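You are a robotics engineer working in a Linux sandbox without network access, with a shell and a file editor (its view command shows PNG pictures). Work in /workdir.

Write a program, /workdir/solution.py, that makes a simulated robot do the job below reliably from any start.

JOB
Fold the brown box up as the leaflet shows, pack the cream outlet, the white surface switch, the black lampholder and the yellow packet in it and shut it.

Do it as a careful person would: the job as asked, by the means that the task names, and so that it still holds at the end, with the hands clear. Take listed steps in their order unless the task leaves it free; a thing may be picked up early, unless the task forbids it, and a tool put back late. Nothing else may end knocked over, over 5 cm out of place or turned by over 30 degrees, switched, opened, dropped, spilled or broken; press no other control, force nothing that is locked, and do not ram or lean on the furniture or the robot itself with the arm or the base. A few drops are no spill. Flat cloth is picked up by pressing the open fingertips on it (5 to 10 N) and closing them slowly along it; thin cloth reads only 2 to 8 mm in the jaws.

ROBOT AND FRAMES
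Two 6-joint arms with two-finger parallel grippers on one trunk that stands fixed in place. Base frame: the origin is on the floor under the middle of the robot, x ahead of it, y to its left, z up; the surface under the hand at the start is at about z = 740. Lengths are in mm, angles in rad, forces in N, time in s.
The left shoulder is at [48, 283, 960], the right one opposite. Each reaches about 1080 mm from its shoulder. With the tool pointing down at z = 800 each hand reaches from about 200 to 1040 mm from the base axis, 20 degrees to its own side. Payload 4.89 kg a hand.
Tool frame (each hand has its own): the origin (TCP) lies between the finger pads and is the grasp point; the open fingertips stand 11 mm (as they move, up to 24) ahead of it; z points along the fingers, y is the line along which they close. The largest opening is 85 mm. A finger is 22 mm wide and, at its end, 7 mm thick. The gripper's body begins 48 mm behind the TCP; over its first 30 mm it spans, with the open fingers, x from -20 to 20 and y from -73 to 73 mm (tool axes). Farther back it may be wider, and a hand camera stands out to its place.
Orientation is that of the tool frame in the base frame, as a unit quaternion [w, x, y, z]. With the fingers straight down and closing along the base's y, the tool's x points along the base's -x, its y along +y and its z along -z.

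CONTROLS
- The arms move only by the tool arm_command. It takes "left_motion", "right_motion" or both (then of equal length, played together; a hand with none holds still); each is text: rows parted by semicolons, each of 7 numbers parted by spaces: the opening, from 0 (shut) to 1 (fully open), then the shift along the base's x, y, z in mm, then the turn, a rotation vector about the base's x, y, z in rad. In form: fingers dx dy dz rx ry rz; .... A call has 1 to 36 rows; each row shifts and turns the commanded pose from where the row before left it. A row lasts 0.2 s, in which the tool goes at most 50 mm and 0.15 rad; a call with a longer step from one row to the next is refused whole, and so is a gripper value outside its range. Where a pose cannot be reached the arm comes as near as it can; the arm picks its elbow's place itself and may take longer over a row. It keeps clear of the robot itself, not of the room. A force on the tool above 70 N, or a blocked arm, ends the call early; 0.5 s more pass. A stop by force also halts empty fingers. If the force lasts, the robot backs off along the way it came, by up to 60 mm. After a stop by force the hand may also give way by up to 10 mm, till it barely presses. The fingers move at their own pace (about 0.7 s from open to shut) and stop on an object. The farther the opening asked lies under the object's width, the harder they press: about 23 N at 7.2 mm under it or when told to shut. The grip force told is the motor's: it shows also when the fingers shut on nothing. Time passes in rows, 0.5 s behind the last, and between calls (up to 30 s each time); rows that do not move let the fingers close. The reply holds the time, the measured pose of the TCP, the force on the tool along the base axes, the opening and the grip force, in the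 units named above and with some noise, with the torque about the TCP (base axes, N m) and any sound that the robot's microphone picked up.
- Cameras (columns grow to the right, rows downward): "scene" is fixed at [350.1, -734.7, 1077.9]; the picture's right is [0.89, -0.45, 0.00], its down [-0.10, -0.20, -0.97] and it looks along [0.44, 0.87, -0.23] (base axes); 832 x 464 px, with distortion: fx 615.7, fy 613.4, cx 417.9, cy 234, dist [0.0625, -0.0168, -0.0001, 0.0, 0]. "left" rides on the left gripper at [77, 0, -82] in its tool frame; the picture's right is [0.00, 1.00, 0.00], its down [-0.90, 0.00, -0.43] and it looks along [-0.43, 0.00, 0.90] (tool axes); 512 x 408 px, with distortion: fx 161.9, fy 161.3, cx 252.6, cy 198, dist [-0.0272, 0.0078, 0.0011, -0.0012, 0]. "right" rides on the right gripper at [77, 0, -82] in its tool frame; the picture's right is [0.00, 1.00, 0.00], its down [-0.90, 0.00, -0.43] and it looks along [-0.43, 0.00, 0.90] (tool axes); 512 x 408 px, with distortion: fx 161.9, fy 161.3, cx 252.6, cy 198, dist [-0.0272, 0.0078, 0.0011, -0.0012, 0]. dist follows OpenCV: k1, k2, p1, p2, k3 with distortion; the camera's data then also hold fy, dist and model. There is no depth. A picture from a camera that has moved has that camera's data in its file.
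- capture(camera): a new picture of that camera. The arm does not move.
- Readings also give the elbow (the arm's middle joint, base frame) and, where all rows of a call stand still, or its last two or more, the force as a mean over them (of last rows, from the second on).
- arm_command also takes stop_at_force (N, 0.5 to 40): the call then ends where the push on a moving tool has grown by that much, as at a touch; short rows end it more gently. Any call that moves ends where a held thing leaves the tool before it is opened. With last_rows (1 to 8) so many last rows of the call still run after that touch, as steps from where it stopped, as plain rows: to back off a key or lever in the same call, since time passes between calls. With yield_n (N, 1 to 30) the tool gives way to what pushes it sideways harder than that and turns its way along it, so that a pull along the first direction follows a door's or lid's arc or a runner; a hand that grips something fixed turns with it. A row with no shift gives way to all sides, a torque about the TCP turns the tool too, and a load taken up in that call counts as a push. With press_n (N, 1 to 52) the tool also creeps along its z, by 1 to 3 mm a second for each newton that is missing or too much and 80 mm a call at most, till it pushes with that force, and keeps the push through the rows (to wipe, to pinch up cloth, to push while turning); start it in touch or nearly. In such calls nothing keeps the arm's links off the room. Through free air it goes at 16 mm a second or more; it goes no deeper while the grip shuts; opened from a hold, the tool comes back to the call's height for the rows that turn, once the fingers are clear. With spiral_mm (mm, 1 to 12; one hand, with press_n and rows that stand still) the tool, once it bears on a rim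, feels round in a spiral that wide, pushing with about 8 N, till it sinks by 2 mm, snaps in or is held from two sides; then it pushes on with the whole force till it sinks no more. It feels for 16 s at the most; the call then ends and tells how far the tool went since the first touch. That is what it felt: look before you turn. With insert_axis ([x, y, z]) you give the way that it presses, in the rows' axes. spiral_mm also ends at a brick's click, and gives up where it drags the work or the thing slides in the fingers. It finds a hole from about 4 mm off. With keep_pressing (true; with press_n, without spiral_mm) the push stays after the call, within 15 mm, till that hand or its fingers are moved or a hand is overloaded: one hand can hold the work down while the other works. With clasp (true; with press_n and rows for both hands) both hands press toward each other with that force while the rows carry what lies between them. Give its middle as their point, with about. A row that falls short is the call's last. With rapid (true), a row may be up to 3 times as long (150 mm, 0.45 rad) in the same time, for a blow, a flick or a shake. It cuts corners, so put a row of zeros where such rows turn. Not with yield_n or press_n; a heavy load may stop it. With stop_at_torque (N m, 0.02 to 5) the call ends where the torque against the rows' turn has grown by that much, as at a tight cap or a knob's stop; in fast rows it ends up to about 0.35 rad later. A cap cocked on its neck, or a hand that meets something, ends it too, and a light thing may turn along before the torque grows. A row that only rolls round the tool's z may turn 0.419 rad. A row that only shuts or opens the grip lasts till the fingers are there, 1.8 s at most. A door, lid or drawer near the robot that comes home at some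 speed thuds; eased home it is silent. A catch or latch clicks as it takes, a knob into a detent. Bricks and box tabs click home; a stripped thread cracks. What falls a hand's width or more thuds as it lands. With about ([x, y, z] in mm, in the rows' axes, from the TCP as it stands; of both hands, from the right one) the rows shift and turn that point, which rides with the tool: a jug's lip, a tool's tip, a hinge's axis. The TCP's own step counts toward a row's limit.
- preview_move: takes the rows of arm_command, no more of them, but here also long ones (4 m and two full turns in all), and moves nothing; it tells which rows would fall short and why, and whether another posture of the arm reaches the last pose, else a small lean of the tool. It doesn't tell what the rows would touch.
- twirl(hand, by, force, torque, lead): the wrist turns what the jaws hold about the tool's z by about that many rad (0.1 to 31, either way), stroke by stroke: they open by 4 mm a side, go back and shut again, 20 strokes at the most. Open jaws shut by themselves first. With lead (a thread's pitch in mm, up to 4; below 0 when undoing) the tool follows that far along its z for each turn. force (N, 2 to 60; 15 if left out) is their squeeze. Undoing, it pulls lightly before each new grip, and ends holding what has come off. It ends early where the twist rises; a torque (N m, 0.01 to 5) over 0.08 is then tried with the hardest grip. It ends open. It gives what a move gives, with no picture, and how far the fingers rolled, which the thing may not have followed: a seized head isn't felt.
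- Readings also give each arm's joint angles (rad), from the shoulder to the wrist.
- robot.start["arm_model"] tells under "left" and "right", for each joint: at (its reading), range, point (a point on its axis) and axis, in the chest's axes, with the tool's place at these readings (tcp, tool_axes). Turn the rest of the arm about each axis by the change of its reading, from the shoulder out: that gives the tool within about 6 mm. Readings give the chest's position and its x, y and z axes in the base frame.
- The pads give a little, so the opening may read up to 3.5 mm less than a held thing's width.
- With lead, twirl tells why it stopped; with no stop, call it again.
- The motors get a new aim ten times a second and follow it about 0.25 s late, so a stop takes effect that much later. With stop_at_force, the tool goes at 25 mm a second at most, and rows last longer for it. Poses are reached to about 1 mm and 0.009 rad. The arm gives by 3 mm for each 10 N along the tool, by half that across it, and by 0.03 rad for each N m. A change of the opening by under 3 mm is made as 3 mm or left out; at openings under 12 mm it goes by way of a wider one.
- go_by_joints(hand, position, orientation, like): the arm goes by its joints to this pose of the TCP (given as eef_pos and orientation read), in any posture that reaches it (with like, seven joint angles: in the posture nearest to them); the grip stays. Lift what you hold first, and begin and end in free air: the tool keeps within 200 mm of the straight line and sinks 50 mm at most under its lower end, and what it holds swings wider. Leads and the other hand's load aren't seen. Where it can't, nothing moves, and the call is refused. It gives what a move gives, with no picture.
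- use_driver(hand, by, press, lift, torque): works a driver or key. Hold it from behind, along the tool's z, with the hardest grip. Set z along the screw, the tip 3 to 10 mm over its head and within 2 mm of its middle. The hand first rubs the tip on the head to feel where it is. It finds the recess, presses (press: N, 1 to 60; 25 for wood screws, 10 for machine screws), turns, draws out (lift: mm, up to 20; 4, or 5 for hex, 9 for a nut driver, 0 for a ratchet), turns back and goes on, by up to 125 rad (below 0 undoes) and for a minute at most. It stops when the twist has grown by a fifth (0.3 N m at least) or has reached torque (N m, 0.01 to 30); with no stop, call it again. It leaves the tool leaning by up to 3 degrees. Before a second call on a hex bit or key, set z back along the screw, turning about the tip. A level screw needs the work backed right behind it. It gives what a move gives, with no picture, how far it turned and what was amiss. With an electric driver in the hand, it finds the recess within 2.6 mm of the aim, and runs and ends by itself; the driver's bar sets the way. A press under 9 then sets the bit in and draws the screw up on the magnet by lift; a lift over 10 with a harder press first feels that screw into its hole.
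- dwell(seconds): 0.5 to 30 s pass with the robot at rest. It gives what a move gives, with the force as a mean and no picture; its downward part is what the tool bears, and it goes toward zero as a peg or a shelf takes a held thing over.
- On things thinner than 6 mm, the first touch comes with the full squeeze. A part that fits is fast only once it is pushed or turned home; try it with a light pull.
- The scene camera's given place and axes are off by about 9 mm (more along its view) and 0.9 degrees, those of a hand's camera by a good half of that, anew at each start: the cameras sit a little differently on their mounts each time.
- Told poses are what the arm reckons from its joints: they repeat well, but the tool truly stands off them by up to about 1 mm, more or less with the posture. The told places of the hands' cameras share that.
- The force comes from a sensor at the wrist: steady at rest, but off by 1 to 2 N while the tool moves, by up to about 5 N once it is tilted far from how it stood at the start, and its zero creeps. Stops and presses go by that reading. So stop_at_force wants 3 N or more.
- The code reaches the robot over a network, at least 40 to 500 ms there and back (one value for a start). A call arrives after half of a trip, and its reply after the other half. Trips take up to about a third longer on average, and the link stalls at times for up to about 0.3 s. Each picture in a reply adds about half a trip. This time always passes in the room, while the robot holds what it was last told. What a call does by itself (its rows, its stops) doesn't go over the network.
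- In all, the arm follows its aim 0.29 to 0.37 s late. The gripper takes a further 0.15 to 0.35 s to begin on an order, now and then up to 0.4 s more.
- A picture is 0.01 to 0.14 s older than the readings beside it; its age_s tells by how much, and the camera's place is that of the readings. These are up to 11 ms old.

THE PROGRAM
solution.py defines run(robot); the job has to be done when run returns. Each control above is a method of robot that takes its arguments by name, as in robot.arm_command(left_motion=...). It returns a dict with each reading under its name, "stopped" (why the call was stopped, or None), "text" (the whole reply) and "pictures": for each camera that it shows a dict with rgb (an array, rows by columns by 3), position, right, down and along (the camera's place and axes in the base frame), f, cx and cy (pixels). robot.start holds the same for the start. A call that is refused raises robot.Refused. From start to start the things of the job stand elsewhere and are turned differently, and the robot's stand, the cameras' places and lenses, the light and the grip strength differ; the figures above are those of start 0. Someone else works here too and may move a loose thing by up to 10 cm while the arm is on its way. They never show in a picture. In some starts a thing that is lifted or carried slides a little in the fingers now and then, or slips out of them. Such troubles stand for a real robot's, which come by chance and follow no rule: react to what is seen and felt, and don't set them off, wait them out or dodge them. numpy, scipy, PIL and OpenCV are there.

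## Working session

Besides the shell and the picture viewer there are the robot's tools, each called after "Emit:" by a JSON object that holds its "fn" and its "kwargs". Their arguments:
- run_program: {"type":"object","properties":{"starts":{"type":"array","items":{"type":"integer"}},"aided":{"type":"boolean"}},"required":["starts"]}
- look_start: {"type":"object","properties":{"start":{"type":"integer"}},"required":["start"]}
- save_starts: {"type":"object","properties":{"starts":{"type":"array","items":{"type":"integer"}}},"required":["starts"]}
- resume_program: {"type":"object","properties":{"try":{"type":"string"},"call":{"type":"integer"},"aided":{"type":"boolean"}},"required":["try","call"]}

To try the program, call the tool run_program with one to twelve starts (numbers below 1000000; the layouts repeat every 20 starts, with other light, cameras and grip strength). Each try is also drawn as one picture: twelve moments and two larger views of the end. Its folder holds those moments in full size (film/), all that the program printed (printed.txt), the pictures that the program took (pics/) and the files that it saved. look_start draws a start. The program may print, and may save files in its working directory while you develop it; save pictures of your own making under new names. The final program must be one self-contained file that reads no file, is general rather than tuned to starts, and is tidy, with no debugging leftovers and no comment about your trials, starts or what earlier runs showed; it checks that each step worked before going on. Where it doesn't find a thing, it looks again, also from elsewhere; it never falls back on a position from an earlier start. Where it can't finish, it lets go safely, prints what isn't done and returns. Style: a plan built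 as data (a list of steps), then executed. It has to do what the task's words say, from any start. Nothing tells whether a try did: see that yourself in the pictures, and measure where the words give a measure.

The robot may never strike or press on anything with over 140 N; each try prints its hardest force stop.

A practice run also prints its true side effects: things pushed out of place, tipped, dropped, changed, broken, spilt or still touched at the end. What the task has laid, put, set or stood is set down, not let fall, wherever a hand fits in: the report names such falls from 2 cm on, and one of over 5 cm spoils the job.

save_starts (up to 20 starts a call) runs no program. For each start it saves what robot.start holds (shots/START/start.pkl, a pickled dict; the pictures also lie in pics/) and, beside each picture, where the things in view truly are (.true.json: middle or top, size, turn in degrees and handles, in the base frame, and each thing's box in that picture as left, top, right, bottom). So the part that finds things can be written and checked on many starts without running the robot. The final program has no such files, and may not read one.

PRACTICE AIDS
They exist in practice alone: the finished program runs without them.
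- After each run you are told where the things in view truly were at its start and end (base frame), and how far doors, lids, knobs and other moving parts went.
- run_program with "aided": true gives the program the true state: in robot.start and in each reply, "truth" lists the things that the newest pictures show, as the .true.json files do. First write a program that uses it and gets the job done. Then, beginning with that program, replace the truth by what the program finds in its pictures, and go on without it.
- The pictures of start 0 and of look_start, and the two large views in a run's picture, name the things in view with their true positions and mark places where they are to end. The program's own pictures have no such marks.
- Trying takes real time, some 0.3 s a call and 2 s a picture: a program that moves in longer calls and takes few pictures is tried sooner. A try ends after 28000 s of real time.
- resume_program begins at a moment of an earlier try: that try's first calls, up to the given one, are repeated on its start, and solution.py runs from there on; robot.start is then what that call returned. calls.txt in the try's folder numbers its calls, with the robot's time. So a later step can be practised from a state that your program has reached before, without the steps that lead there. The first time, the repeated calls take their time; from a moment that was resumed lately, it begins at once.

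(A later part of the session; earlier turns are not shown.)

Emit:
{"fn": "run_program", "kwargs": {"starts": [202,203,204,205,207,208,209,212], "aided": true}}

```text
start 202: the program ran to its end; ended at 248 s after 140 calls; force stops 0; side effects: none; picture: runs/065_start202/film.png
truly, at the start (base frame, mm): brown box middle [623.0, 174.0, 741.0], turned -86.0 degrees; cream outlet middle [681.0, -154.0, 765.0], turned -118.0 degrees; brown box inside top [625.0, 175.0, 743.0], turned -86.0 degrees; white surface switch middle [638.0, -236.0, 763.0], turned -118.0 degrees; black lampholder middle [588.0, -106.0, 766.0], turned -118.0 degrees; yellow packet middle [545.0, -187.0, 761.0], turned -118.0 degrees; brown box left side middle [615.0, 290.0, 741.0], turned to 0.0 degrees (shut 90.0, open 0.0); brown box left front ear middle [508.0, 283.0, 741.0], turned to -0.0 degrees (shut 90.0, open 0.0); small black board middle [616.0, -171.0, 745.0], turned -118.0 degrees; brown box front wall middle [517.0, 167.0, 741.0], turned to -0.0 degrees (shut 90.0, open 0.0); brown box wall top middle [489.0, 165.0, 741.0], turned to -0.0 degrees (shut 90.0, open 0.0); brown box left back ear middle [721.0, 297.0, 741.0], turned to 0.0 degrees (shut 90.0, open 0.0); brown box inner wall middle [462.0, 163.0, 741.0], turned to -0.0 degrees (shut 90.0, open 0.0); brown box back wall middle [729.0, 182.0, 741.0], turned to -0.0 degrees (shut 90.0, open 0.0); brown box right side middle [631.0, 58.0, 741.0], turned to 0.0 degrees (shut 90.0, open 0.0); brown box right front ear middle [524.0, 51.0, 741.0], turned to -0.0 degrees (shut 90.0, open 0.0)
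truly, at the end (base frame, mm): brown box middle [623.0, 174.0, 741.0], turned -86.0 degrees; cream outlet middle [593.0, 203.0, 758.0], turned -85.0 degrees; brown box inside top [625.0, 175.0, 743.0], turned -86.0 degrees; white surface switch middle [596.0, 133.0, 756.0], turned -85.0 degrees; black lampholder middle [668.0, 210.0, 759.0], turned -112.0 degrees; yellow packet middle [662.0, 141.0, 754.0], turned -86.0 degrees; brown box back wall middle [729.0, 182.0, 741.0], turned to 0.0 degrees (shut 90.0, open 0.0); brown box right side middle [631.0, 59.0, 742.0], turned to 0.0 degrees (shut 90.0, open 0.0); brown box right back ear middle [736.0, 66.0, 742.0], turned to 0.0 degrees (shut 90.0, open 0.0); brown box left side middle [615.0, 290.0, 742.0], turned to 0.0 degrees (shut 90.0, open 0.0); brown box front wall middle [517.0, 167.0, 742.0], turned to 0.0 degrees (shut 90.0, open 0.0); brown box right front ear middle [524.0, 51.0, 742.0], turned to 0.0 degrees (shut 90.0, open 0.0); brown box left back ear middle [721.0, 297.0, 742.0], turned to 0.0 degrees (shut 90.0, open 0.0); brown box lid middle [830.0, 188.0, 741.0], turned to -0.0 degrees (shut 90.0, open 0.0); brown box wall top middle [489.0, 165.0, 742.0], turned to -0.0 degrees (shut 90.0, open 0.0); brown box left front ear middle [508.0, 283.0, 742.0], turned to 0.0 degrees (shut 90.0, open 0.0)
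truly, parts that move: brown box left side turns from 90 (shut) to 0 (open) degrees: 0 at the start, 0 to 0 on the way, 0 at the end; brown box left front ear turns from 90 (shut) to 0 (open) degrees: -0 at the start, -0 to -0 on the way, 0 at the end; brown box front wall turns from 90 (shut) to 0 (open) degrees: -0 at the start, -0 to -0 on the way, 0 at the end; brown box wall top turns from 90 (shut) to 0 (open) degrees: -0 at the start, -0 to -0 on the way, -0 at the end; brown box left back ear turns from 90 (shut) to 0 (open) degrees: 0 at the start, 0 to 0 on the way, 0 at the end; brown box inner wall turns from 90 (shut) to 0 (open) degrees: -0 at the start, -0 to -0 on the way, -0 at the end; brown box back wall turns from 90 (shut) to 0 (open) degrees: -0 at the start, -0 to -0 on the way, 0 at the end; brown box right side turns from 90 (shut) to 0 (open) degrees: 0 at the start, 0 to 0 on the way, 0 at the end
survey [622.4 173.9   3.8] err [-0.6 -0.4 -0.2] edge 423 board [ 616.  -173.    62.4]
pack the black lampholder: stopped in row 4 (right hand): the held thing left the tool; the commanded pose is now the measured one

start 203: the program ran to its end; ended at 238 s after 131 calls; force stops 0; side effects: none; picture: runs/065_start203/film.png
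truly, at the start (base frame, mm): brown box middle [683.0, 255.0, 741.0], turned -106.0 degrees; cream outlet middle [698.0, -27.0, 765.0], turned -21.0 degrees; brown box inside top [684.0, 255.0, 743.0], turned -106.0 degrees; white surface switch middle [784.0, -59.0, 763.0], turned -21.0 degrees; black lampholder middle [660.0, -125.0, 766.0], turned -21.0 degrees; yellow packet middle [746.0, -158.0, 761.0], turned -21.0 degrees; brown box left front ear middle [612.0, 397.0, 741.0], turned to -0.0 degrees (shut 90.0, open 0.0); brown box front wall middle [581.0, 285.0, 741.0], turned to -0.0 degrees (shut 90.0, open 0.0); brown box wall top middle [554.0, 293.0, 741.0], turned to -0.0 degrees (shut 90.0, open 0.0); brown box left side middle [716.0, 367.0, 741.0], turned to 0.0 degrees (shut 90.0, open 0.0); brown box inner wall middle [528.0, 301.0, 741.0], turned to -0.0 degrees (shut 90.0, open 0.0); brown box right front ear middle [547.0, 174.0, 741.0], turned to -0.0 degrees (shut 90.0, open 0.0); brown box left back ear middle [817.0, 337.0, 741.0], turned to 0.0 degrees (shut 90.0, open 0.0); brown box back wall middle [785.0, 225.0, 741.0], turned to -0.0 degrees (shut 90.0, open 0.0); brown box right side middle [650.0, 144.0, 741.0], turned to 0.0 degrees (shut 90.0, open 0.0); small black board middle [722.0, -90.0, 745.0], turned -21.0 degrees
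truly, at the end (base frame, mm): brown box middle [602.0, 228.0, 741.0], turned -96.0 degrees; cream outlet middle [580.0, 263.0, 758.0], turned -96.0 degrees; brown box inside top [603.0, 228.0, 743.0], turned -96.0 degrees; white surface switch middle [569.0, 193.0, 756.0], turned -96.0 degrees; black lampholder middle [651.0, 253.0, 759.0], turned -22.0 degrees; yellow packet middle [638.0, 185.0, 754.0], turned -96.0 degrees; brown box back wall middle [707.0, 217.0, 742.0], turned to 0.0 degrees (shut 90.0, open 0.0); brown box right side middle [589.0, 113.0, 742.0], turned to 0.0 degrees (shut 90.0, open 0.0); brown box right back ear middle [694.0, 101.0, 742.0], turned to 0.0 degrees (shut 90.0, open 0.0); brown box left side middle [614.0, 344.0, 742.0], turned to 0.0 degrees (shut 90.0, open 0.0); brown box front wall middle [496.0, 240.0, 742.0], turned to 0.0 degrees (shut 90.0, open 0.0); brown box right front ear middle [482.0, 125.0, 742.0], turned to 0.0 degrees (shut 90.0, open 0.0); brown box left back ear middle [720.0, 332.0, 742.0], turned to 0.0 degrees (shut 90.0, open 0.0); brown box lid middle [808.0, 205.0, 742.0], turned to -0.0 degrees (shut 90.0, open 0.0); brown box left front ear middle [508.0, 356.0, 742.0], turned to 0.0 degrees (shut 90.0, open 0.0); brown box wall top middle [468.0, 243.0, 742.0], turned to -0.0 degrees (shut 90.0, open 0.0)
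truly, parts that move: brown box left front ear turns from 90 (shut) to 0 (open) degrees: -0 at the start, -0 to -0 on the way, 0 at the end; brown box front wall turns from 90 (shut) to 0 (open) degrees: -0 at the start, -0 to -0 on the way, 0 at the end; brown box wall top turns from 90 (shut) to 0 (open) degrees: -0 at the start, -0 to -0 on the way, -0 at the end; brown box left side turns from 90 (shut) to 0 (open) degrees: 0 at the start, 0 to 0 on the way, 0 at the end; brown box inner wall turns from 90 (shut) to 0 (open) degrees: -0 at the start, -0 to -0 on the way, -0 at the end; brown box right front ear turns from 90 (shut) to 0 (open) degrees: -0 at the start, -0 to -0 on the way, 0 at the end; brown box left back ear turns from 90 (shut) to 0 (open) degrees: 0 at the start, 0 to 0 on the way, 0 at the end; brown box back wall turns from 90 (shut) to 0 (open) degrees: -0 at the start, -0 to -0 on the way, 0 at the end
survey [682.7 254.4 -16.3] err [-0.3 -0.6 -0.3] edge 475 board [720.  -92.  -21.2]

start 204: the program ran to its end; ended at 188 s after 122 calls; force stops 0; side effects: none; picture: runs/065_start204/film.png
truly, at the start (base frame, mm): brown box middle [496.0, 105.0, 741.0], turned -93.0 degrees; cream outlet middle [559.0, -236.0, 765.0], turned -136.0 degrees; brown box inside top [497.0, 105.0, 743.0], turned -93.0 degrees; white surface switch middle [493.0, -299.0, 763.0], turned -136.0 degrees; black lampholder middle [486.0, -160.0, 766.0], turned -136.0 degrees; yellow packet middle [420.0, -224.0, 761.0], turned -136.0 degrees; brown box back wall middle [602.0, 99.0, 741.0], turned to -0.0 degrees (shut 90.0, open 0.0); brown box lid middle [702.0, 93.0, 741.0], turned to -0.0 degrees (shut 90.0, open 0.0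); brown box right lid wing middle [699.0, -13.0, 741.0], turned to 0.0 degrees (shut 90.0, open 0.0); brown box right back ear middle [594.0, -17.0, 741.0], turned to 0.0 degrees (shut 90.0, open 0.0); small black board middle [492.0, -231.0, 745.0], turned -136.0 degrees; brown box lid flap middle [799.0, 87.0, 741.0], turned to -0.0 degrees (shut 90.0, open 0.0); brown box left lid wing middle [712.0, 198.0, 741.0], turned to 0.0 degrees (shut 90.0, open 0.0); brown box left back ear middle [608.0, 215.0, 741.0], turned to 0.0 degrees (shut 90.0, open 0.0); brown box right side middle [488.0, -11.0, 741.0], turned to 0.0 degrees (shut 90.0, open 0.0); card box leaflet middle [819.0, -262.0, 873.0], turned -85.0 degrees
truly, at the end (base frame, mm): brown box middle [496.0, 105.0, 741.0], turned -93.0 degrees; cream outlet middle [472.0, 137.0, 758.0], turned -94.0 degrees; brown box inside top [497.0, 105.0, 743.0], turned -93.0 degrees; white surface switch middle [464.0, 67.0, 756.0], turned -93.0 degrees; black lampholder middle [546.0, 132.0, 759.0], turned -140.0 degrees; yellow packet middle [533.0, 66.0, 754.0], turned -93.0 degrees; brown box back wall middle [602.0, 99.0, 741.0], turned to 0.0 degrees (shut 90.0, open 0.0); brown box right side middle [488.0, -11.0, 742.0], turned to 0.0 degrees (shut 90.0, open 0.0); brown box right back ear middle [594.0, -17.0, 742.0], turned to 0.0 degrees (shut 90.0, open 0.0); brown box left side middle [503.0, 221.0, 742.0], turned to 0.0 degrees (shut 90.0, open 0.0); brown box front wall middle [389.0, 112.0, 742.0], turned to 0.0 degrees (shut 90.0, open 0.0); brown box left back ear middle [608.0, 215.0, 742.0], turned to 0.0 degrees (shut 90.0, open 0.0); brown box right front ear middle [381.0, -4.0, 742.0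], turned to 0.0 degrees (shut 90.0, open 0.0); brown box lid middle [702.0, 93.0, 742.0], turned to -0.0 degrees (shut 90.0, open 0.0); brown box wall top middle [362.0, 113.0, 742.0], turned to -0.0 degrees (shut 90.0, open 0.0); brown box left front ear middle [395.0, 228.0, 742.0], turned to 0.0 degrees (shut 90.0, open 0.0)
truly, parts that move: brown box back wall turns from 90 (shut) to 0 (open) degrees: -0 at the start, -0 to -0 on the way, 0 at the end; brown box lid turns from 90 (shut) to 0 (open) degrees: -0 at the start, -0 to -0 on the way, -0 at the end; brown box right lid wing turns from 90 (shut) to 0 (open) degrees: 0 at the start, 0 to 0 on the way, 0 at the end; brown box right back ear turns from 90 (shut) to 0 (open) degrees: 0 at the start, 0 to 0 on the way, 0 at the end; brown box lid flap turns from 90 (shut) to 0 (open) degrees: -0 at the start, -0 to -0 on the way, -0 at the end; brown box left lid wing turns from 90 (shut) to 0 (open) degrees: 0 at the start, 0 to 0 on the way, 0 at the end; brown box left back ear turns from 90 (shut) to 0 (open) degrees: 0 at the start, 0 to 0 on the way, 0 at the end; brown box right side turns from 90 (shut) to 0 (open) degrees: 0 at the start, 0 to 0 on the way, 0 at the end
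survey [496.  105.9  -3.4] err [ 0.3  0.6 -0.4] edge 275 board [ 496.  -229.    43.6]

start 205: the program ran to its end; ended at 207 s after 140 calls; force stops 0; side effects: none; picture: runs/065_start205/film.png
truly, at the start (base frame, mm): brown box middle [547.0, 238.0, 741.0], turned -92.0 degrees; cream outlet middle [583.0, -134.0, 765.0], turned 99.0 degrees; brown box inside top [549.0, 238.0, 743.0], turned -92.0 degrees; white surface switch middle [568.0, -44.0, 763.0], turned 99.0 degrees; black lampholder middle [686.0, -118.0, 766.0], turned 99.0 degrees; yellow packet middle [672.0, -27.0, 761.0], turned 99.0 degrees; small black board middle [625.0, -82.0, 745.0], turned 99.0 degrees; brown box left back ear middle [657.0, 350.0, 741.0], turned to 0.0 degrees (shut 90.0, open 0.0); card box leaflet middle [869.0, -185.0, 873.0], turned -88.0 degrees; brown box left side middle [552.0, 354.0, 741.0], turned to 0.0 degrees (shut 90.0, open 0.0); brown box back wall middle [653.0, 234.0, 741.0], turned to -0.0 degrees (shut 90.0, open 0.0); brown box left lid wing middle [762.0, 335.0, 741.0], turned to 0.0 degrees (shut 90.0, open 0.0); brown box lid middle [754.0, 229.0, 741.0], turned to -0.0 degrees (shut 90.0, open 0.0); brown box left front ear middle [444.0, 358.0, 741.0], turned to -0.0 degrees (shut 90.0, open 0.0); brown box right back ear middle [648.0, 118.0, 741.0], turned to 0.0 degrees (shut 90.0, open 0.0); brown box front wall middle [441.0, 242.0, 741.0], turned to -0.0 degrees (shut 90.0, open 0.0)
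truly, at the end (base frame, mm): brown box middle [547.0, 238.0, 741.0], turned -92.0 degrees; cream outlet middle [524.0, 273.0, 758.0], turned 87.0 degrees; brown box inside top [549.0, 238.0, 743.0], turned -92.0 degrees; white surface switch middle [513.0, 199.0, 756.0], turned 87.0 degrees; black lampholder middle [592.0, 264.0, 759.0], turned 102.0 degrees; yellow packet middle [581.0, 199.0, 754.0], turned 88.0 degrees; brown box back wall middle [653.0, 234.0, 741.0], turned to 0.0 degrees (shut 90.0, open 0.0); brown box right side middle [542.0, 122.0, 742.0], turned to 0.0 degrees (shut 90.0, open 0.0); brown box right back ear middle [648.0, 118.0, 742.0], turned to 0.0 degrees (shut 90.0, open 0.0); brown box left side middle [552.0, 354.0, 742.0], turned to 0.0 degrees (shut 90.0, open 0.0); brown box front wall middle [441.0, 242.0, 742.0], turned to 0.0 degrees (shut 90.0, open 0.0); brown box right front ear middle [435.0, 127.0, 742.0], turned to 0.0 degrees (shut 90.0, open 0.0); brown box left back ear middle [657.0, 350.0, 742.0], turned to 0.0 degrees (shut 90.0, open 0.0); brown box lid middle [754.0, 229.0, 742.0], turned to -0.0 degrees (shut 90.0, open 0.0); brown box wall top middle [413.0, 244.0, 742.0], turned to -0.0 degrees (shut 90.0, open 0.0); brown box left front ear middle [444.0, 358.0, 742.0], turned to 0.0 degrees (shut 90.0, open 0.0)
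truly, parts that move: brown box left back ear turns from 90 (shut) to 0 (open) degrees: 0 at the start, 0 to 0 on the way, 0 at the end; brown box left side turns from 90 (shut) to 0 (open) degrees: 0 at the start, 0 to 0 on the way, 0 at the end; brown box back wall turns from 90 (shut) to 0 (open) degrees: -0 at the start, -0 to -0 on the way, 0 at the end; brown box left lid wing turns from 90 (shut) to 0 (open) degrees: 0 at the start, 0 to 0 on the way, 0 at the end; brown box lid turns from 90 (shut) to 0 (open) degrees: -0 at the start, -0 to -0 on the way, -0 at the end; brown box left front ear turns from 90 (shut) to 0 (open) degrees: -0 at the start, -0 to -0 on the way, 0 at the end; brown box right back ear turns from 90 (shut) to 0 (open) degrees: 0 at the start, 0 to 0 on the way, 0 at the end; brown box front wall turns from 90 (shut) to 0 (open) degrees: -0 at the start, -0 to -0 on the way, 0 at the end
survey [547.7 238.1  -2.5] err [ 0.7  0.1 -0.5] edge 375 board [626.  -83.   98.8]
pack the black lampholder: stopped in row 4 (right hand): the held thing left the tool; the commanded pose is now the measured one

start 207: the program ran to its end; ended at 289 s after 184 calls; force stops 0; side effects: none; picture: runs/065_start207/film.png
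truly, at the start (base frame, mm): brown box middle [503.0, 207.0, 741.0], turned -81.0 degrees; cream outlet middle [558.0, -167.0, 765.0], turned -159.0 degrees; brown box inside top [505.0, 207.0, 743.0], turned -81.0 degrees; white surface switch middle [472.0, -200.0, 763.0], turned -159.0 degrees; black lampholder middle [521.0, -69.0, 766.0], turned -159.0 degrees; yellow packet middle [435.0, -102.0, 761.0], turned -159.0 degrees; brown box left lid wing middle [694.0, 344.0, 741.0], turned to 0.0 degrees (shut 90.0, open 0.0); brown box left back ear middle [589.0, 338.0, 741.0], turned to 0.0 degrees (shut 90.0, open 0.0); brown box lid middle [708.0, 239.0, 741.0], turned to -0.0 degrees (shut 90.0, open 0.0); brown box back wall middle [608.0, 223.0, 741.0], turned to -0.0 degrees (shut 90.0, open 0.0); brown box lid flap middle [803.0, 254.0, 741.0], turned to -0.0 degrees (shut 90.0, open 0.0); brown box left side middle [485.0, 321.0, 741.0], turned to 0.0 degrees (shut 90.0, open 0.0); brown box right lid wing middle [727.0, 135.0, 741.0], turned to 0.0 degrees (shut 90.0, open 0.0); brown box right back ear middle [626.0, 109.0, 741.0], turned to 0.0 degrees (shut 90.0, open 0.0); blue work t-shirt middle [873.0, 524.0, 790.0], its own corners (two of the hem, then the upper outer ends) [[972.0, 481.0, 746.0], [940.0, 499.0, 745.0], [971.0, 564.0, 774.0], [970.0, 549.0, 748.0]], the middle of its top edge [815.0, 546.0, 822.0], 12% lying open; grey wash crate middle [870.0, 530.0, 785.0], turned -90.0 degrees
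truly, at the end (base frame, mm): brown box middle [503.0, 207.0, 741.0], turned -81.0 degrees; cream outlet middle [561.0, -179.0, 765.0], turned -160.0 degrees; brown box inside top [505.0, 207.0, 743.0], turned -81.0 degrees; white surface switch middle [472.0, -200.0, 763.0], turned -159.0 degrees; black lampholder middle [521.0, -69.0, 766.0], turned -159.0 degrees; yellow packet middle [435.0, -102.0, 761.0], turned -159.0 degrees; brown box front wall middle [398.0, 190.0, 741.0], turned to -0.0 degrees (shut 90.0, open 0.0); brown box left side middle [485.0, 321.0, 741.0], turned to 0.0 degrees (shut 90.0, open 0.0); brown box wall top middle [371.0, 185.0, 741.0], turned to -0.0 degrees (shut 90.0, open 0.0); brown box left front ear middle [379.0, 304.0, 741.0], turned to -0.0 degrees (shut 90.0, open 0.0); brown box back wall middle [608.0, 223.0, 741.0], turned to -0.0 degrees (shut 90.0, open 0.0); brown box inner wall middle [343.0, 181.0, 741.0], turned to -0.0 degrees (shut 90.0, open 0.0); brown box right side middle [521.0, 92.0, 741.0], turned to 0.0 degrees (shut 90.0, open 0.0); brown box left back ear middle [589.0, 338.0, 741.0], turned to 0.0 degrees (shut 90.0, open 0.0); brown box right front ear middle [415.0, 75.0, 741.0], turned to -0.0 degrees (shut 90.0, open 0.0); brown box right back ear middle [626.0, 109.0, 741.0], turned to 0.0 degrees (shut 90.0, open 0.0)
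truly, parts that move: brown box left lid wing turns from 90 (shut) to 0 (open) degrees: 0 at the start, 0 to 0 on the way, 0 at the end; brown box left back ear turns from 90 (shut) to 0 (open) degrees: 0 at the start, 0 to 0 on the way, 0 at the end; brown box lid turns from 90 (shut) to 0 (open) degrees: -0 at the start, -0 to -0 on the way, -0 at the end; brown box back wall turns from 90 (shut) to 0 (open) degrees: -0 at the start, -0 to -0 on the way, -0 at the end; brown box lid flap turns from 90 (shut) to 0 (open) degrees: -0 at the start, -0 to -0 on the way, -0 at the end; brown box left side turns from 90 (shut) to 0 (open) degrees: 0 at the start, 0 to 0 on the way, 0 at the end; brown box right lid wing turns from 90 (shut) to 0 (open) degrees: 0 at the start, 0 to 0 on the way, 0 at the end; brown box right back ear turns from 90 (shut) to 0 (open) degrees: 0 at the start, 0 to 0 on the way, 0 at the end
survey [502.9 205.9   9. ] err [-0.1 -0.7 -0. ] edge 327 board [ 503.  -136.    21.2]
pack the cream outlet: stopped in row 5 (right hand): the held thing left the tool; the commanded pose is now the measured one
pack the cream outlet: the cream outlet is not to be seen
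pack the cream outlet: the cream outlet is not to be seen
pack the cream outlet: the cream outlet is not to be seen
pack the cream outlet: the cream outlet is not to be seen
stopped: it does not work
not done: pack the cream outlet, pack the white surface switch, pack the black lampholder, pack the yellow packet, shut the lid

start 208: the program ran to its end; ended at 225 s after 124 calls; force stops 0; side effects: none; picture: runs/065_start208/film.png
truly, at the start (base frame, mm): brown box middle [671.0, 130.0, 741.0], turned -100.0 degrees; cream outlet middle [648.0, -156.0, 765.0], turned -49.0 degrees; brown box inside top [672.0, 130.0, 743.0], turned -100.0 degrees; white surface switch middle [708.0, -225.0, 763.0], turned -49.0 degrees; black lampholder middle [569.0, -225.0, 766.0], turned -49.0 degrees; yellow packet middle [629.0, -295.0, 761.0], turned -49.0 degrees; small black board middle [640.0, -223.0, 745.0], turned -49.0 degrees; brown box front wall middle [566.0, 149.0, 741.0], turned to -0.0 degrees (shut 90.0, open 0.0); brown box right front ear middle [544.0, 35.0, 741.0], turned to -0.0 degrees (shut 90.0, open 0.0); brown box wall top middle [539.0, 154.0, 741.0], turned to -0.0 degrees (shut 90.0, open 0.0); brown box inner wall middle [512.0, 159.0, 741.0], turned to -0.0 degrees (shut 90.0, open 0.0); brown box right side middle [650.0, 16.0, 741.0], turned to 0.0 degrees (shut 90.0, open 0.0); brown box left front ear middle [585.0, 264.0, 741.0], turned to -0.0 degrees (shut 90.0, open 0.0); brown box left side middle [691.0, 245.0, 741.0], turned to 0.0 degrees (shut 90.0, open 0.0); brown box right back ear middle [754.0, -3.0, 741.0], turned to 0.0 degrees (shut 90.0, open 0.0); brown box back wall middle [775.0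, 112.0, 741.0], turned to -0.0 degrees (shut 90.0, open 0.0)
truly, at the end (base frame, mm): brown box middle [671.0, 130.0, 741.0], turned -100.0 degrees; cream outlet middle [650.0, 167.0, 758.0], turned -101.0 degrees; brown box inside top [672.0, 130.0, 743.0], turned -100.0 degrees; white surface switch middle [634.0, 98.0, 756.0], turned -101.0 degrees; black lampholder middle [722.0, 151.0, 759.0], turned -57.0 degrees; yellow packet middle [704.0, 88.0, 754.0], turned -101.0 degrees; brown box back wall middle [775.0, 112.0, 741.0], turned to 0.0 degrees (shut 90.0, open 0.0); brown box right side middle [650.0, 16.0, 741.0], turned to 0.0 degrees (shut 90.0, open 0.0); brown box right back ear middle [754.0, -3.0, 742.0], turned to 0.0 degrees (shut 90.0, open 0.0); brown box left side middle [691.0, 245.0, 742.0], turned to 0.0 degrees (shut 90.0, open 0.0); brown box front wall middle [566.0, 149.0, 741.0], turned to -0.0 degrees (shut 90.0, open 0.0); brown box right front ear middle [544.0, 35.0, 742.0], turned to 0.0 degrees (shut 90.0, open 0.0); brown box left back ear middle [795.0, 226.0, 742.0], turned to 0.0 degrees (shut 90.0, open 0.0); brown box lid middle [875.0, 94.0, 742.0], turned to -0.0 degrees (shut 90.0, open 0.0); brown box left front ear middle [585.0, 264.0, 742.0], turned to -0.0 degrees (shut 90.0, open 0.0); brown box wall top middle [539.0, 154.0, 741.0], turned to -0.0 degrees (shut 90.0, open 0.0)
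truly, parts that move: brown box front wall turns from 90 (shut) to 0 (open) degrees: -0 at the start, -0 to -0 on the way, -0 at the end; brown box right front ear turns from 90 (shut) to 0 (open) degrees: -0 at the start, -0 to -0 on the way, 0 at the end; brown box wall top turns from 90 (shut) to 0 (open) degrees: -0 at the start, -0 to -0 on the way, -0 at the end; brown box inner wall turns from 90 (shut) to 0 (open) degrees: -0 at the start, -0 to -0 on the way, -0 at the end; brown box right side turns from 90 (shut) to 0 (open) degrees: 0 at the start, 0 to 0 on the way, 0 at the end; brown box left front ear turns from 90 (shut) to 0 (open) degrees: -0 at the start, -0 to -0 on the way, -0 at the end; brown box left side turns from 90 (shut) to 0 (open) degrees: 0 at the start, 0 to 0 on the way, 0 at the end; brown box right back ear turns from 90 (shut) to 0 (open) degrees: 0 at the start, 0 to 0 on the way, 0 at the end
survey [669.8 130.  -10.2] err [-1.2  0.  -0.2] edge 427 board [ 641.  -222.   -49.2]

start 209: the program ran to its end; ended at 242 s after 140 calls; force stops 0; side effects: none; picture: runs/065_start209/film.png
truly, at the start (base frame, mm): brown box middle [683.0, 151.0, 741.0], turned -120.0 degrees; cream outlet middle [712.0, -235.0, 765.0], turned 168.0 degrees; brown box inside top [685.0, 150.0, 743.0], turned -120.0 degrees; white surface switch middle [622.0, -216.0, 763.0], turned 168.0 degrees; black lampholder middle [734.0, -132.0, 766.0], turned 168.0 degrees; yellow packet middle [644.0, -113.0, 761.0], turned 168.0 degrees; brown box left front ear middle [648.0, 305.0, 741.0], turned to -0.0 degrees (shut 90.0, open 0.0); brown box left side middle [741.0, 251.0, 741.0], turned to 0.0 degrees (shut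 90.0, open 0.0); brown box front wall middle [591.0, 204.0, 741.0], turned to -0.0 degrees (shut 90.0, open 0.0); brown box wall top middle [567.0, 218.0, 741.0], turned to -0.0 degrees (shut 90.0, open 0.0); brown box inner wall middle [543.0, 231.0, 741.0], turned to -0.0 degrees (shut 90.0, open 0.0); small black board middle [678.0, -177.0, 745.0], turned 168.0 degrees; brown box left back ear middle [833.0, 198.0, 741.0], turned to 0.0 degrees (shut 90.0, open 0.0); brown box back wall middle [775.0, 98.0, 741.0], turned to -0.0 degrees (shut 90.0, open 0.0); brown box right front ear middle [532.0, 104.0, 741.0], turned to -0.0 degrees (shut 90.0, open 0.0); brown box right side middle [625.0, 50.0, 741.0], turned to 0.0 degrees (shut 90.0, open 0.0)
truly, at the end (base frame, mm): brown box middle [664.0, 163.0, 741.0], turned -112.0 degrees; cream outlet middle [654.0, 203.0, 758.0], turned 68.0 degrees; brown box inside top [665.0, 163.0, 743.0], turned -112.0 degrees; white surface switch middle [623.0, 139.0, 756.0], turned 68.0 degrees; black lampholder middle [716.0, 175.0, 759.0], turned 145.0 degrees; yellow packet middle [685.0, 114.0, 754.0], turned 68.0 degrees; brown box back wall middle [762.0, 124.0, 742.0], turned to 0.0 degrees (shut 90.0, open 0.0); brown box right side middle [621.0, 55.0, 742.0], turned to 0.0 degrees (shut 90.0, open 0.0); brown box right back ear middle [719.0, 16.0, 742.0], turned to 0.0 degrees (shut 90.0, open 0.0); brown box left side middle [707.0, 271.0, 742.0], turned to 0.0 degrees (shut 90.0, open 0.0); brown box front wall middle [565.0, 203.0, 742.0], turned to 0.0 degrees (shut 90.0, open 0.0); brown box right front ear middle [521.0, 96.0, 742.0], turned to 0.0 degrees (shut 90.0, open 0.0); brown box left back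 ear middle [805.0, 231.0, 742.0], turned to 0.0 degrees (shut 90.0, open 0.0); brown box lid middle [856.0, 86.0, 742.0], turned to -0.0 degrees (shut 90.0, open 0.0); brown box wall top middle [539.0, 213.0, 742.0], turned to -0.0 degrees (shut 90.0, open 0.0); brown box left front ear middle [607.0, 311.0, 742.0], turned to 0.0 degrees (shut 90.0, open 0.0)
truly, parts that move: brown box left front ear turns from 90 (shut) to 0 (open) degrees: -0 at the start, -0 to -0 on the way, 0 at the end; brown box left side turns from 90 (shut) to 0 (open) degrees: 0 at the start, 0 to 0 on the way, 0 at the end; brown box front wall turns from 90 (shut) to 0 (open) degrees: -0 at the start, -0 to -0 on the way, 0 at the end; brown box wall top turns from 90 (shut) to 0 (open) degrees: -0 at the start, -0 to -0 on the way, -0 at the end; brown box inner wall turns from 90 (shut) to 0 (open) degrees: -0 at the start, -0 to -0 on the way, -0 at the end; brown box left back ear turns from 90 (shut) to 0 (open) degrees: 0 at the start, 0 to 0 on the way, 0 at the end; brown box back wall turns from 90 (shut) to 0 (open) degrees: -0 at the start, -0 to -0 on the way, 0 at the end; brown box right front ear turns from 90 (shut) to 0 (open) degrees: -0 at the start, -0 to -0 on the way, 0 at the end
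survey [683.  151.  -29.9] err [-0.   0.   0.1] edge 427 board [ 677. -176.  -12.]

start 212: the program ran to its end; ended at 191 s after 122 calls; force stops 0; side effects: none; picture: runs/065_start212/film.png
truly, at the start (base frame, mm): brown box middle [548.0, 36.0, 741.0], turned -91.0 degrees; cream outlet middle [510.0, -324.0, 765.0], turned 80.0 degrees; brown box inside top [550.0, 36.0, 743.0], turned -91.0 degrees; white surface switch middle [526.0, -234.0, 763.0], turned 80.0 degrees; black lampholder middle [613.0, -343.0, 766.0], turned 80.0 degrees; yellow packet middle [629.0, -252.0, 761.0], turned 80.0 degrees; brown box back wall middle [654.0, 33.0, 741.0], turned to -0.0 degrees (shut 90.0, open 0.0); brown box lid middle [755.0, 31.0, 741.0], turned to -0.0 degrees (shut 90.0, open 0.0); brown box left back ear middle [657.0, 149.0, 741.0], turned to 0.0 degrees (shut 90.0, open 0.0); brown box right back ear middle [651.0, -83.0, 741.0], turned to 0.0 degrees (shut 90.0, open 0.0); brown box left side middle [551.0, 152.0, 741.0], turned to 0.0 degrees (shut 90.0, open 0.0); brown box right side middle [545.0, -80.0, 741.0], turned to 0.0 degrees (shut 90.0, open 0.0); brown box left lid wing middle [761.0, 137.0, 741.0], turned to 0.0 degrees (shut 90.0, open 0.0); brown box right lid wing middle [756.0, -75.0, 741.0], turned to 0.0 degrees (shut 90.0, open 0.0); brown box front wall middle [442.0, 39.0, 741.0], turned to -0.0 degrees (shut 90.0, open 0.0); brown box lid flap middle [852.0, 28.0, 741.0], turned to -0.0 degrees (shut 90.0, open 0.0)
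truly, at the end (base frame, mm): brown box middle [548.0, 36.0, 741.0], turned -91.0 degrees; cream outlet middle [522.0, 68.0, 758.0], turned 88.0 degrees; brown box inside top [550.0, 36.0, 743.0], turned -91.0 degrees; white surface switch middle [515.0, -3.0, 756.0], turned 88.0 degrees; black lampholder middle [595.0, 67.0, 759.0], turned 77.0 degrees; yellow packet middle [585.0, -1.0, 754.0], turned 89.0 degrees; brown box back wall middle [654.0, 33.0, 741.0], turned to 0.0 degrees (shut 90.0, open 0.0); brown box right side middle [545.0, -80.0, 742.0], turned to 0.0 degrees (shut 90.0, open 0.0); brown box right back ear middle [651.0, -83.0, 742.0], turned to 0.0 degrees (shut 90.0, open 0.0); brown box left side middle [551.0, 152.0, 742.0], turned to 0.0 degrees (shut 90.0, open 0.0); brown box front wall middle [442.0, 39.0, 742.0], turned to 0.0 degrees (shut 90.0, open 0.0); brown box left back ear middle [657.0, 149.0, 742.0], turned to 0.0 degrees (shut 90.0, open 0.0); brown box right front ear middle [438.0, -77.0, 742.0], turned to 0.0 degrees (shut 90.0, open 0.0); brown box lid middle [755.0, 31.0, 742.0], turned to -0.0 degrees (shut 90.0, open 0.0); brown box left front ear middle [444.0, 155.0, 742.0], turned to 0.0 degrees (shut 90.0, open 0.0); brown box wall top middle [414.0, 39.0, 742.0], turned to -0.0 degrees (shut 90.0, open 0.0)
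truly, parts that move: brown box back wall turns from 90 (shut) to 0 (open) degrees: -0 at the start, -0 to -0 on the way, 0 at the end; brown box lid turns from 90 (shut) to 0 (open) degrees: -0 at the start, -0 to -0 on the way, -0 at the end; brown box left back ear turns from 90 (shut) to 0 (open) degrees: 0 at the start, 0 to 0 on the way, 0 at the end; brown box right back ear turns from 90 (shut) to 0 (open) degrees: 0 at the start, 0 to 0 on the way, 0 at the end; brown box left side turns from 90 (shut) to 0 (open) degrees: 0 at the start, 0 to 0 on the way, 0 at the end; brown box right side turns from 90 (shut) to 0 (open) degrees: 0 at the start, 0 to 0 on the way, 0 at the end; brown box left lid wing turns from 90 (shut) to 0 (open) degrees: 0 at the start, 0 to 0 on the way, 0 at the end; brown box right lid wing turns from 90 (shut) to 0 (open) degrees: 0 at the start, 0 to 0 on the way, 0 at the end
survey [548.2  36.2  -1.4] err [ 0.2  0.5 -0.4] edge 375 board [ 569. -286.   80.]
```

```bash
cd /workdir && ls && wc -l src/*.py && ls runs | tail -20 && ls runs/065_start207
```

```text
dev
my
pics
runs
shots
solution.py
src
start0
  148 src/a_model.py
  191 src/b_vision.py
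   72 src/c_items.py
  163 src/d_arms.py
  104 src/e_room.py
  401 src/f_steps.py
  195 src/g_job.py
 1274 total
056_start16
057_start16
058_start16
059_start0
060_start16
061_start100
061_start101
061_start106
061_start111
062_start100
063_start100
064_start100
065_start202
065_start203
065_start204
065_start205
065_start207
065_start208
065_start209
065_start212
calls.txt
film
film.png
look0045.pkl
look0079.pkl
look0113.pkl
look0147.pkl
look0181.pkl
pics
printed.txt
solution.py
spot0032_1.pkl
spot0035_2.pkl
spot0046_3.pkl
spot0050_4.pkl
spot0053_5.pkl
spot0056_6.pkl
spot0059_7.pkl
spot0062_8.pkl
spot0064_9.pkl
spot0067_10.pkl
spot0070_11.pkl
spot0073_12.pkl
spot0076_13.pkl
spot0080_14.pkl
spot0084_15.pkl
spot0087_16.pkl
spot0090_17.pkl
spot0093_18.pkl
spot0096_19.pkl
spot0098_20.pkl
spot0101_21.pkl
spot0104_22.pkl
spot0107_23.pkl
spot0110_24.pkl
spot0114_25.pkl
spot0118_26.pkl
spot0121_27.pkl
spot0124_28.pkl
spot0127_29.pkl
spot0130_30.pkl
spot0132_31.pkl
spot0135_32.pkl
spot0138_33.pkl
spot0141_34.pkl
spot0144_35.pkl
spot0148_36.pkl
spot0152_37.pkl
spot0155_38.pkl
spot0158_39.pkl
spot0161_40.pkl
spot0164_41.pkl
spot0166_42.pkl
spot0169_43.pkl
spot0172_44.pkl
spot0175_45.pkl
spot0178_46.pkl
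spot0182_47.pkl
state12.pkl
trace.txt
```

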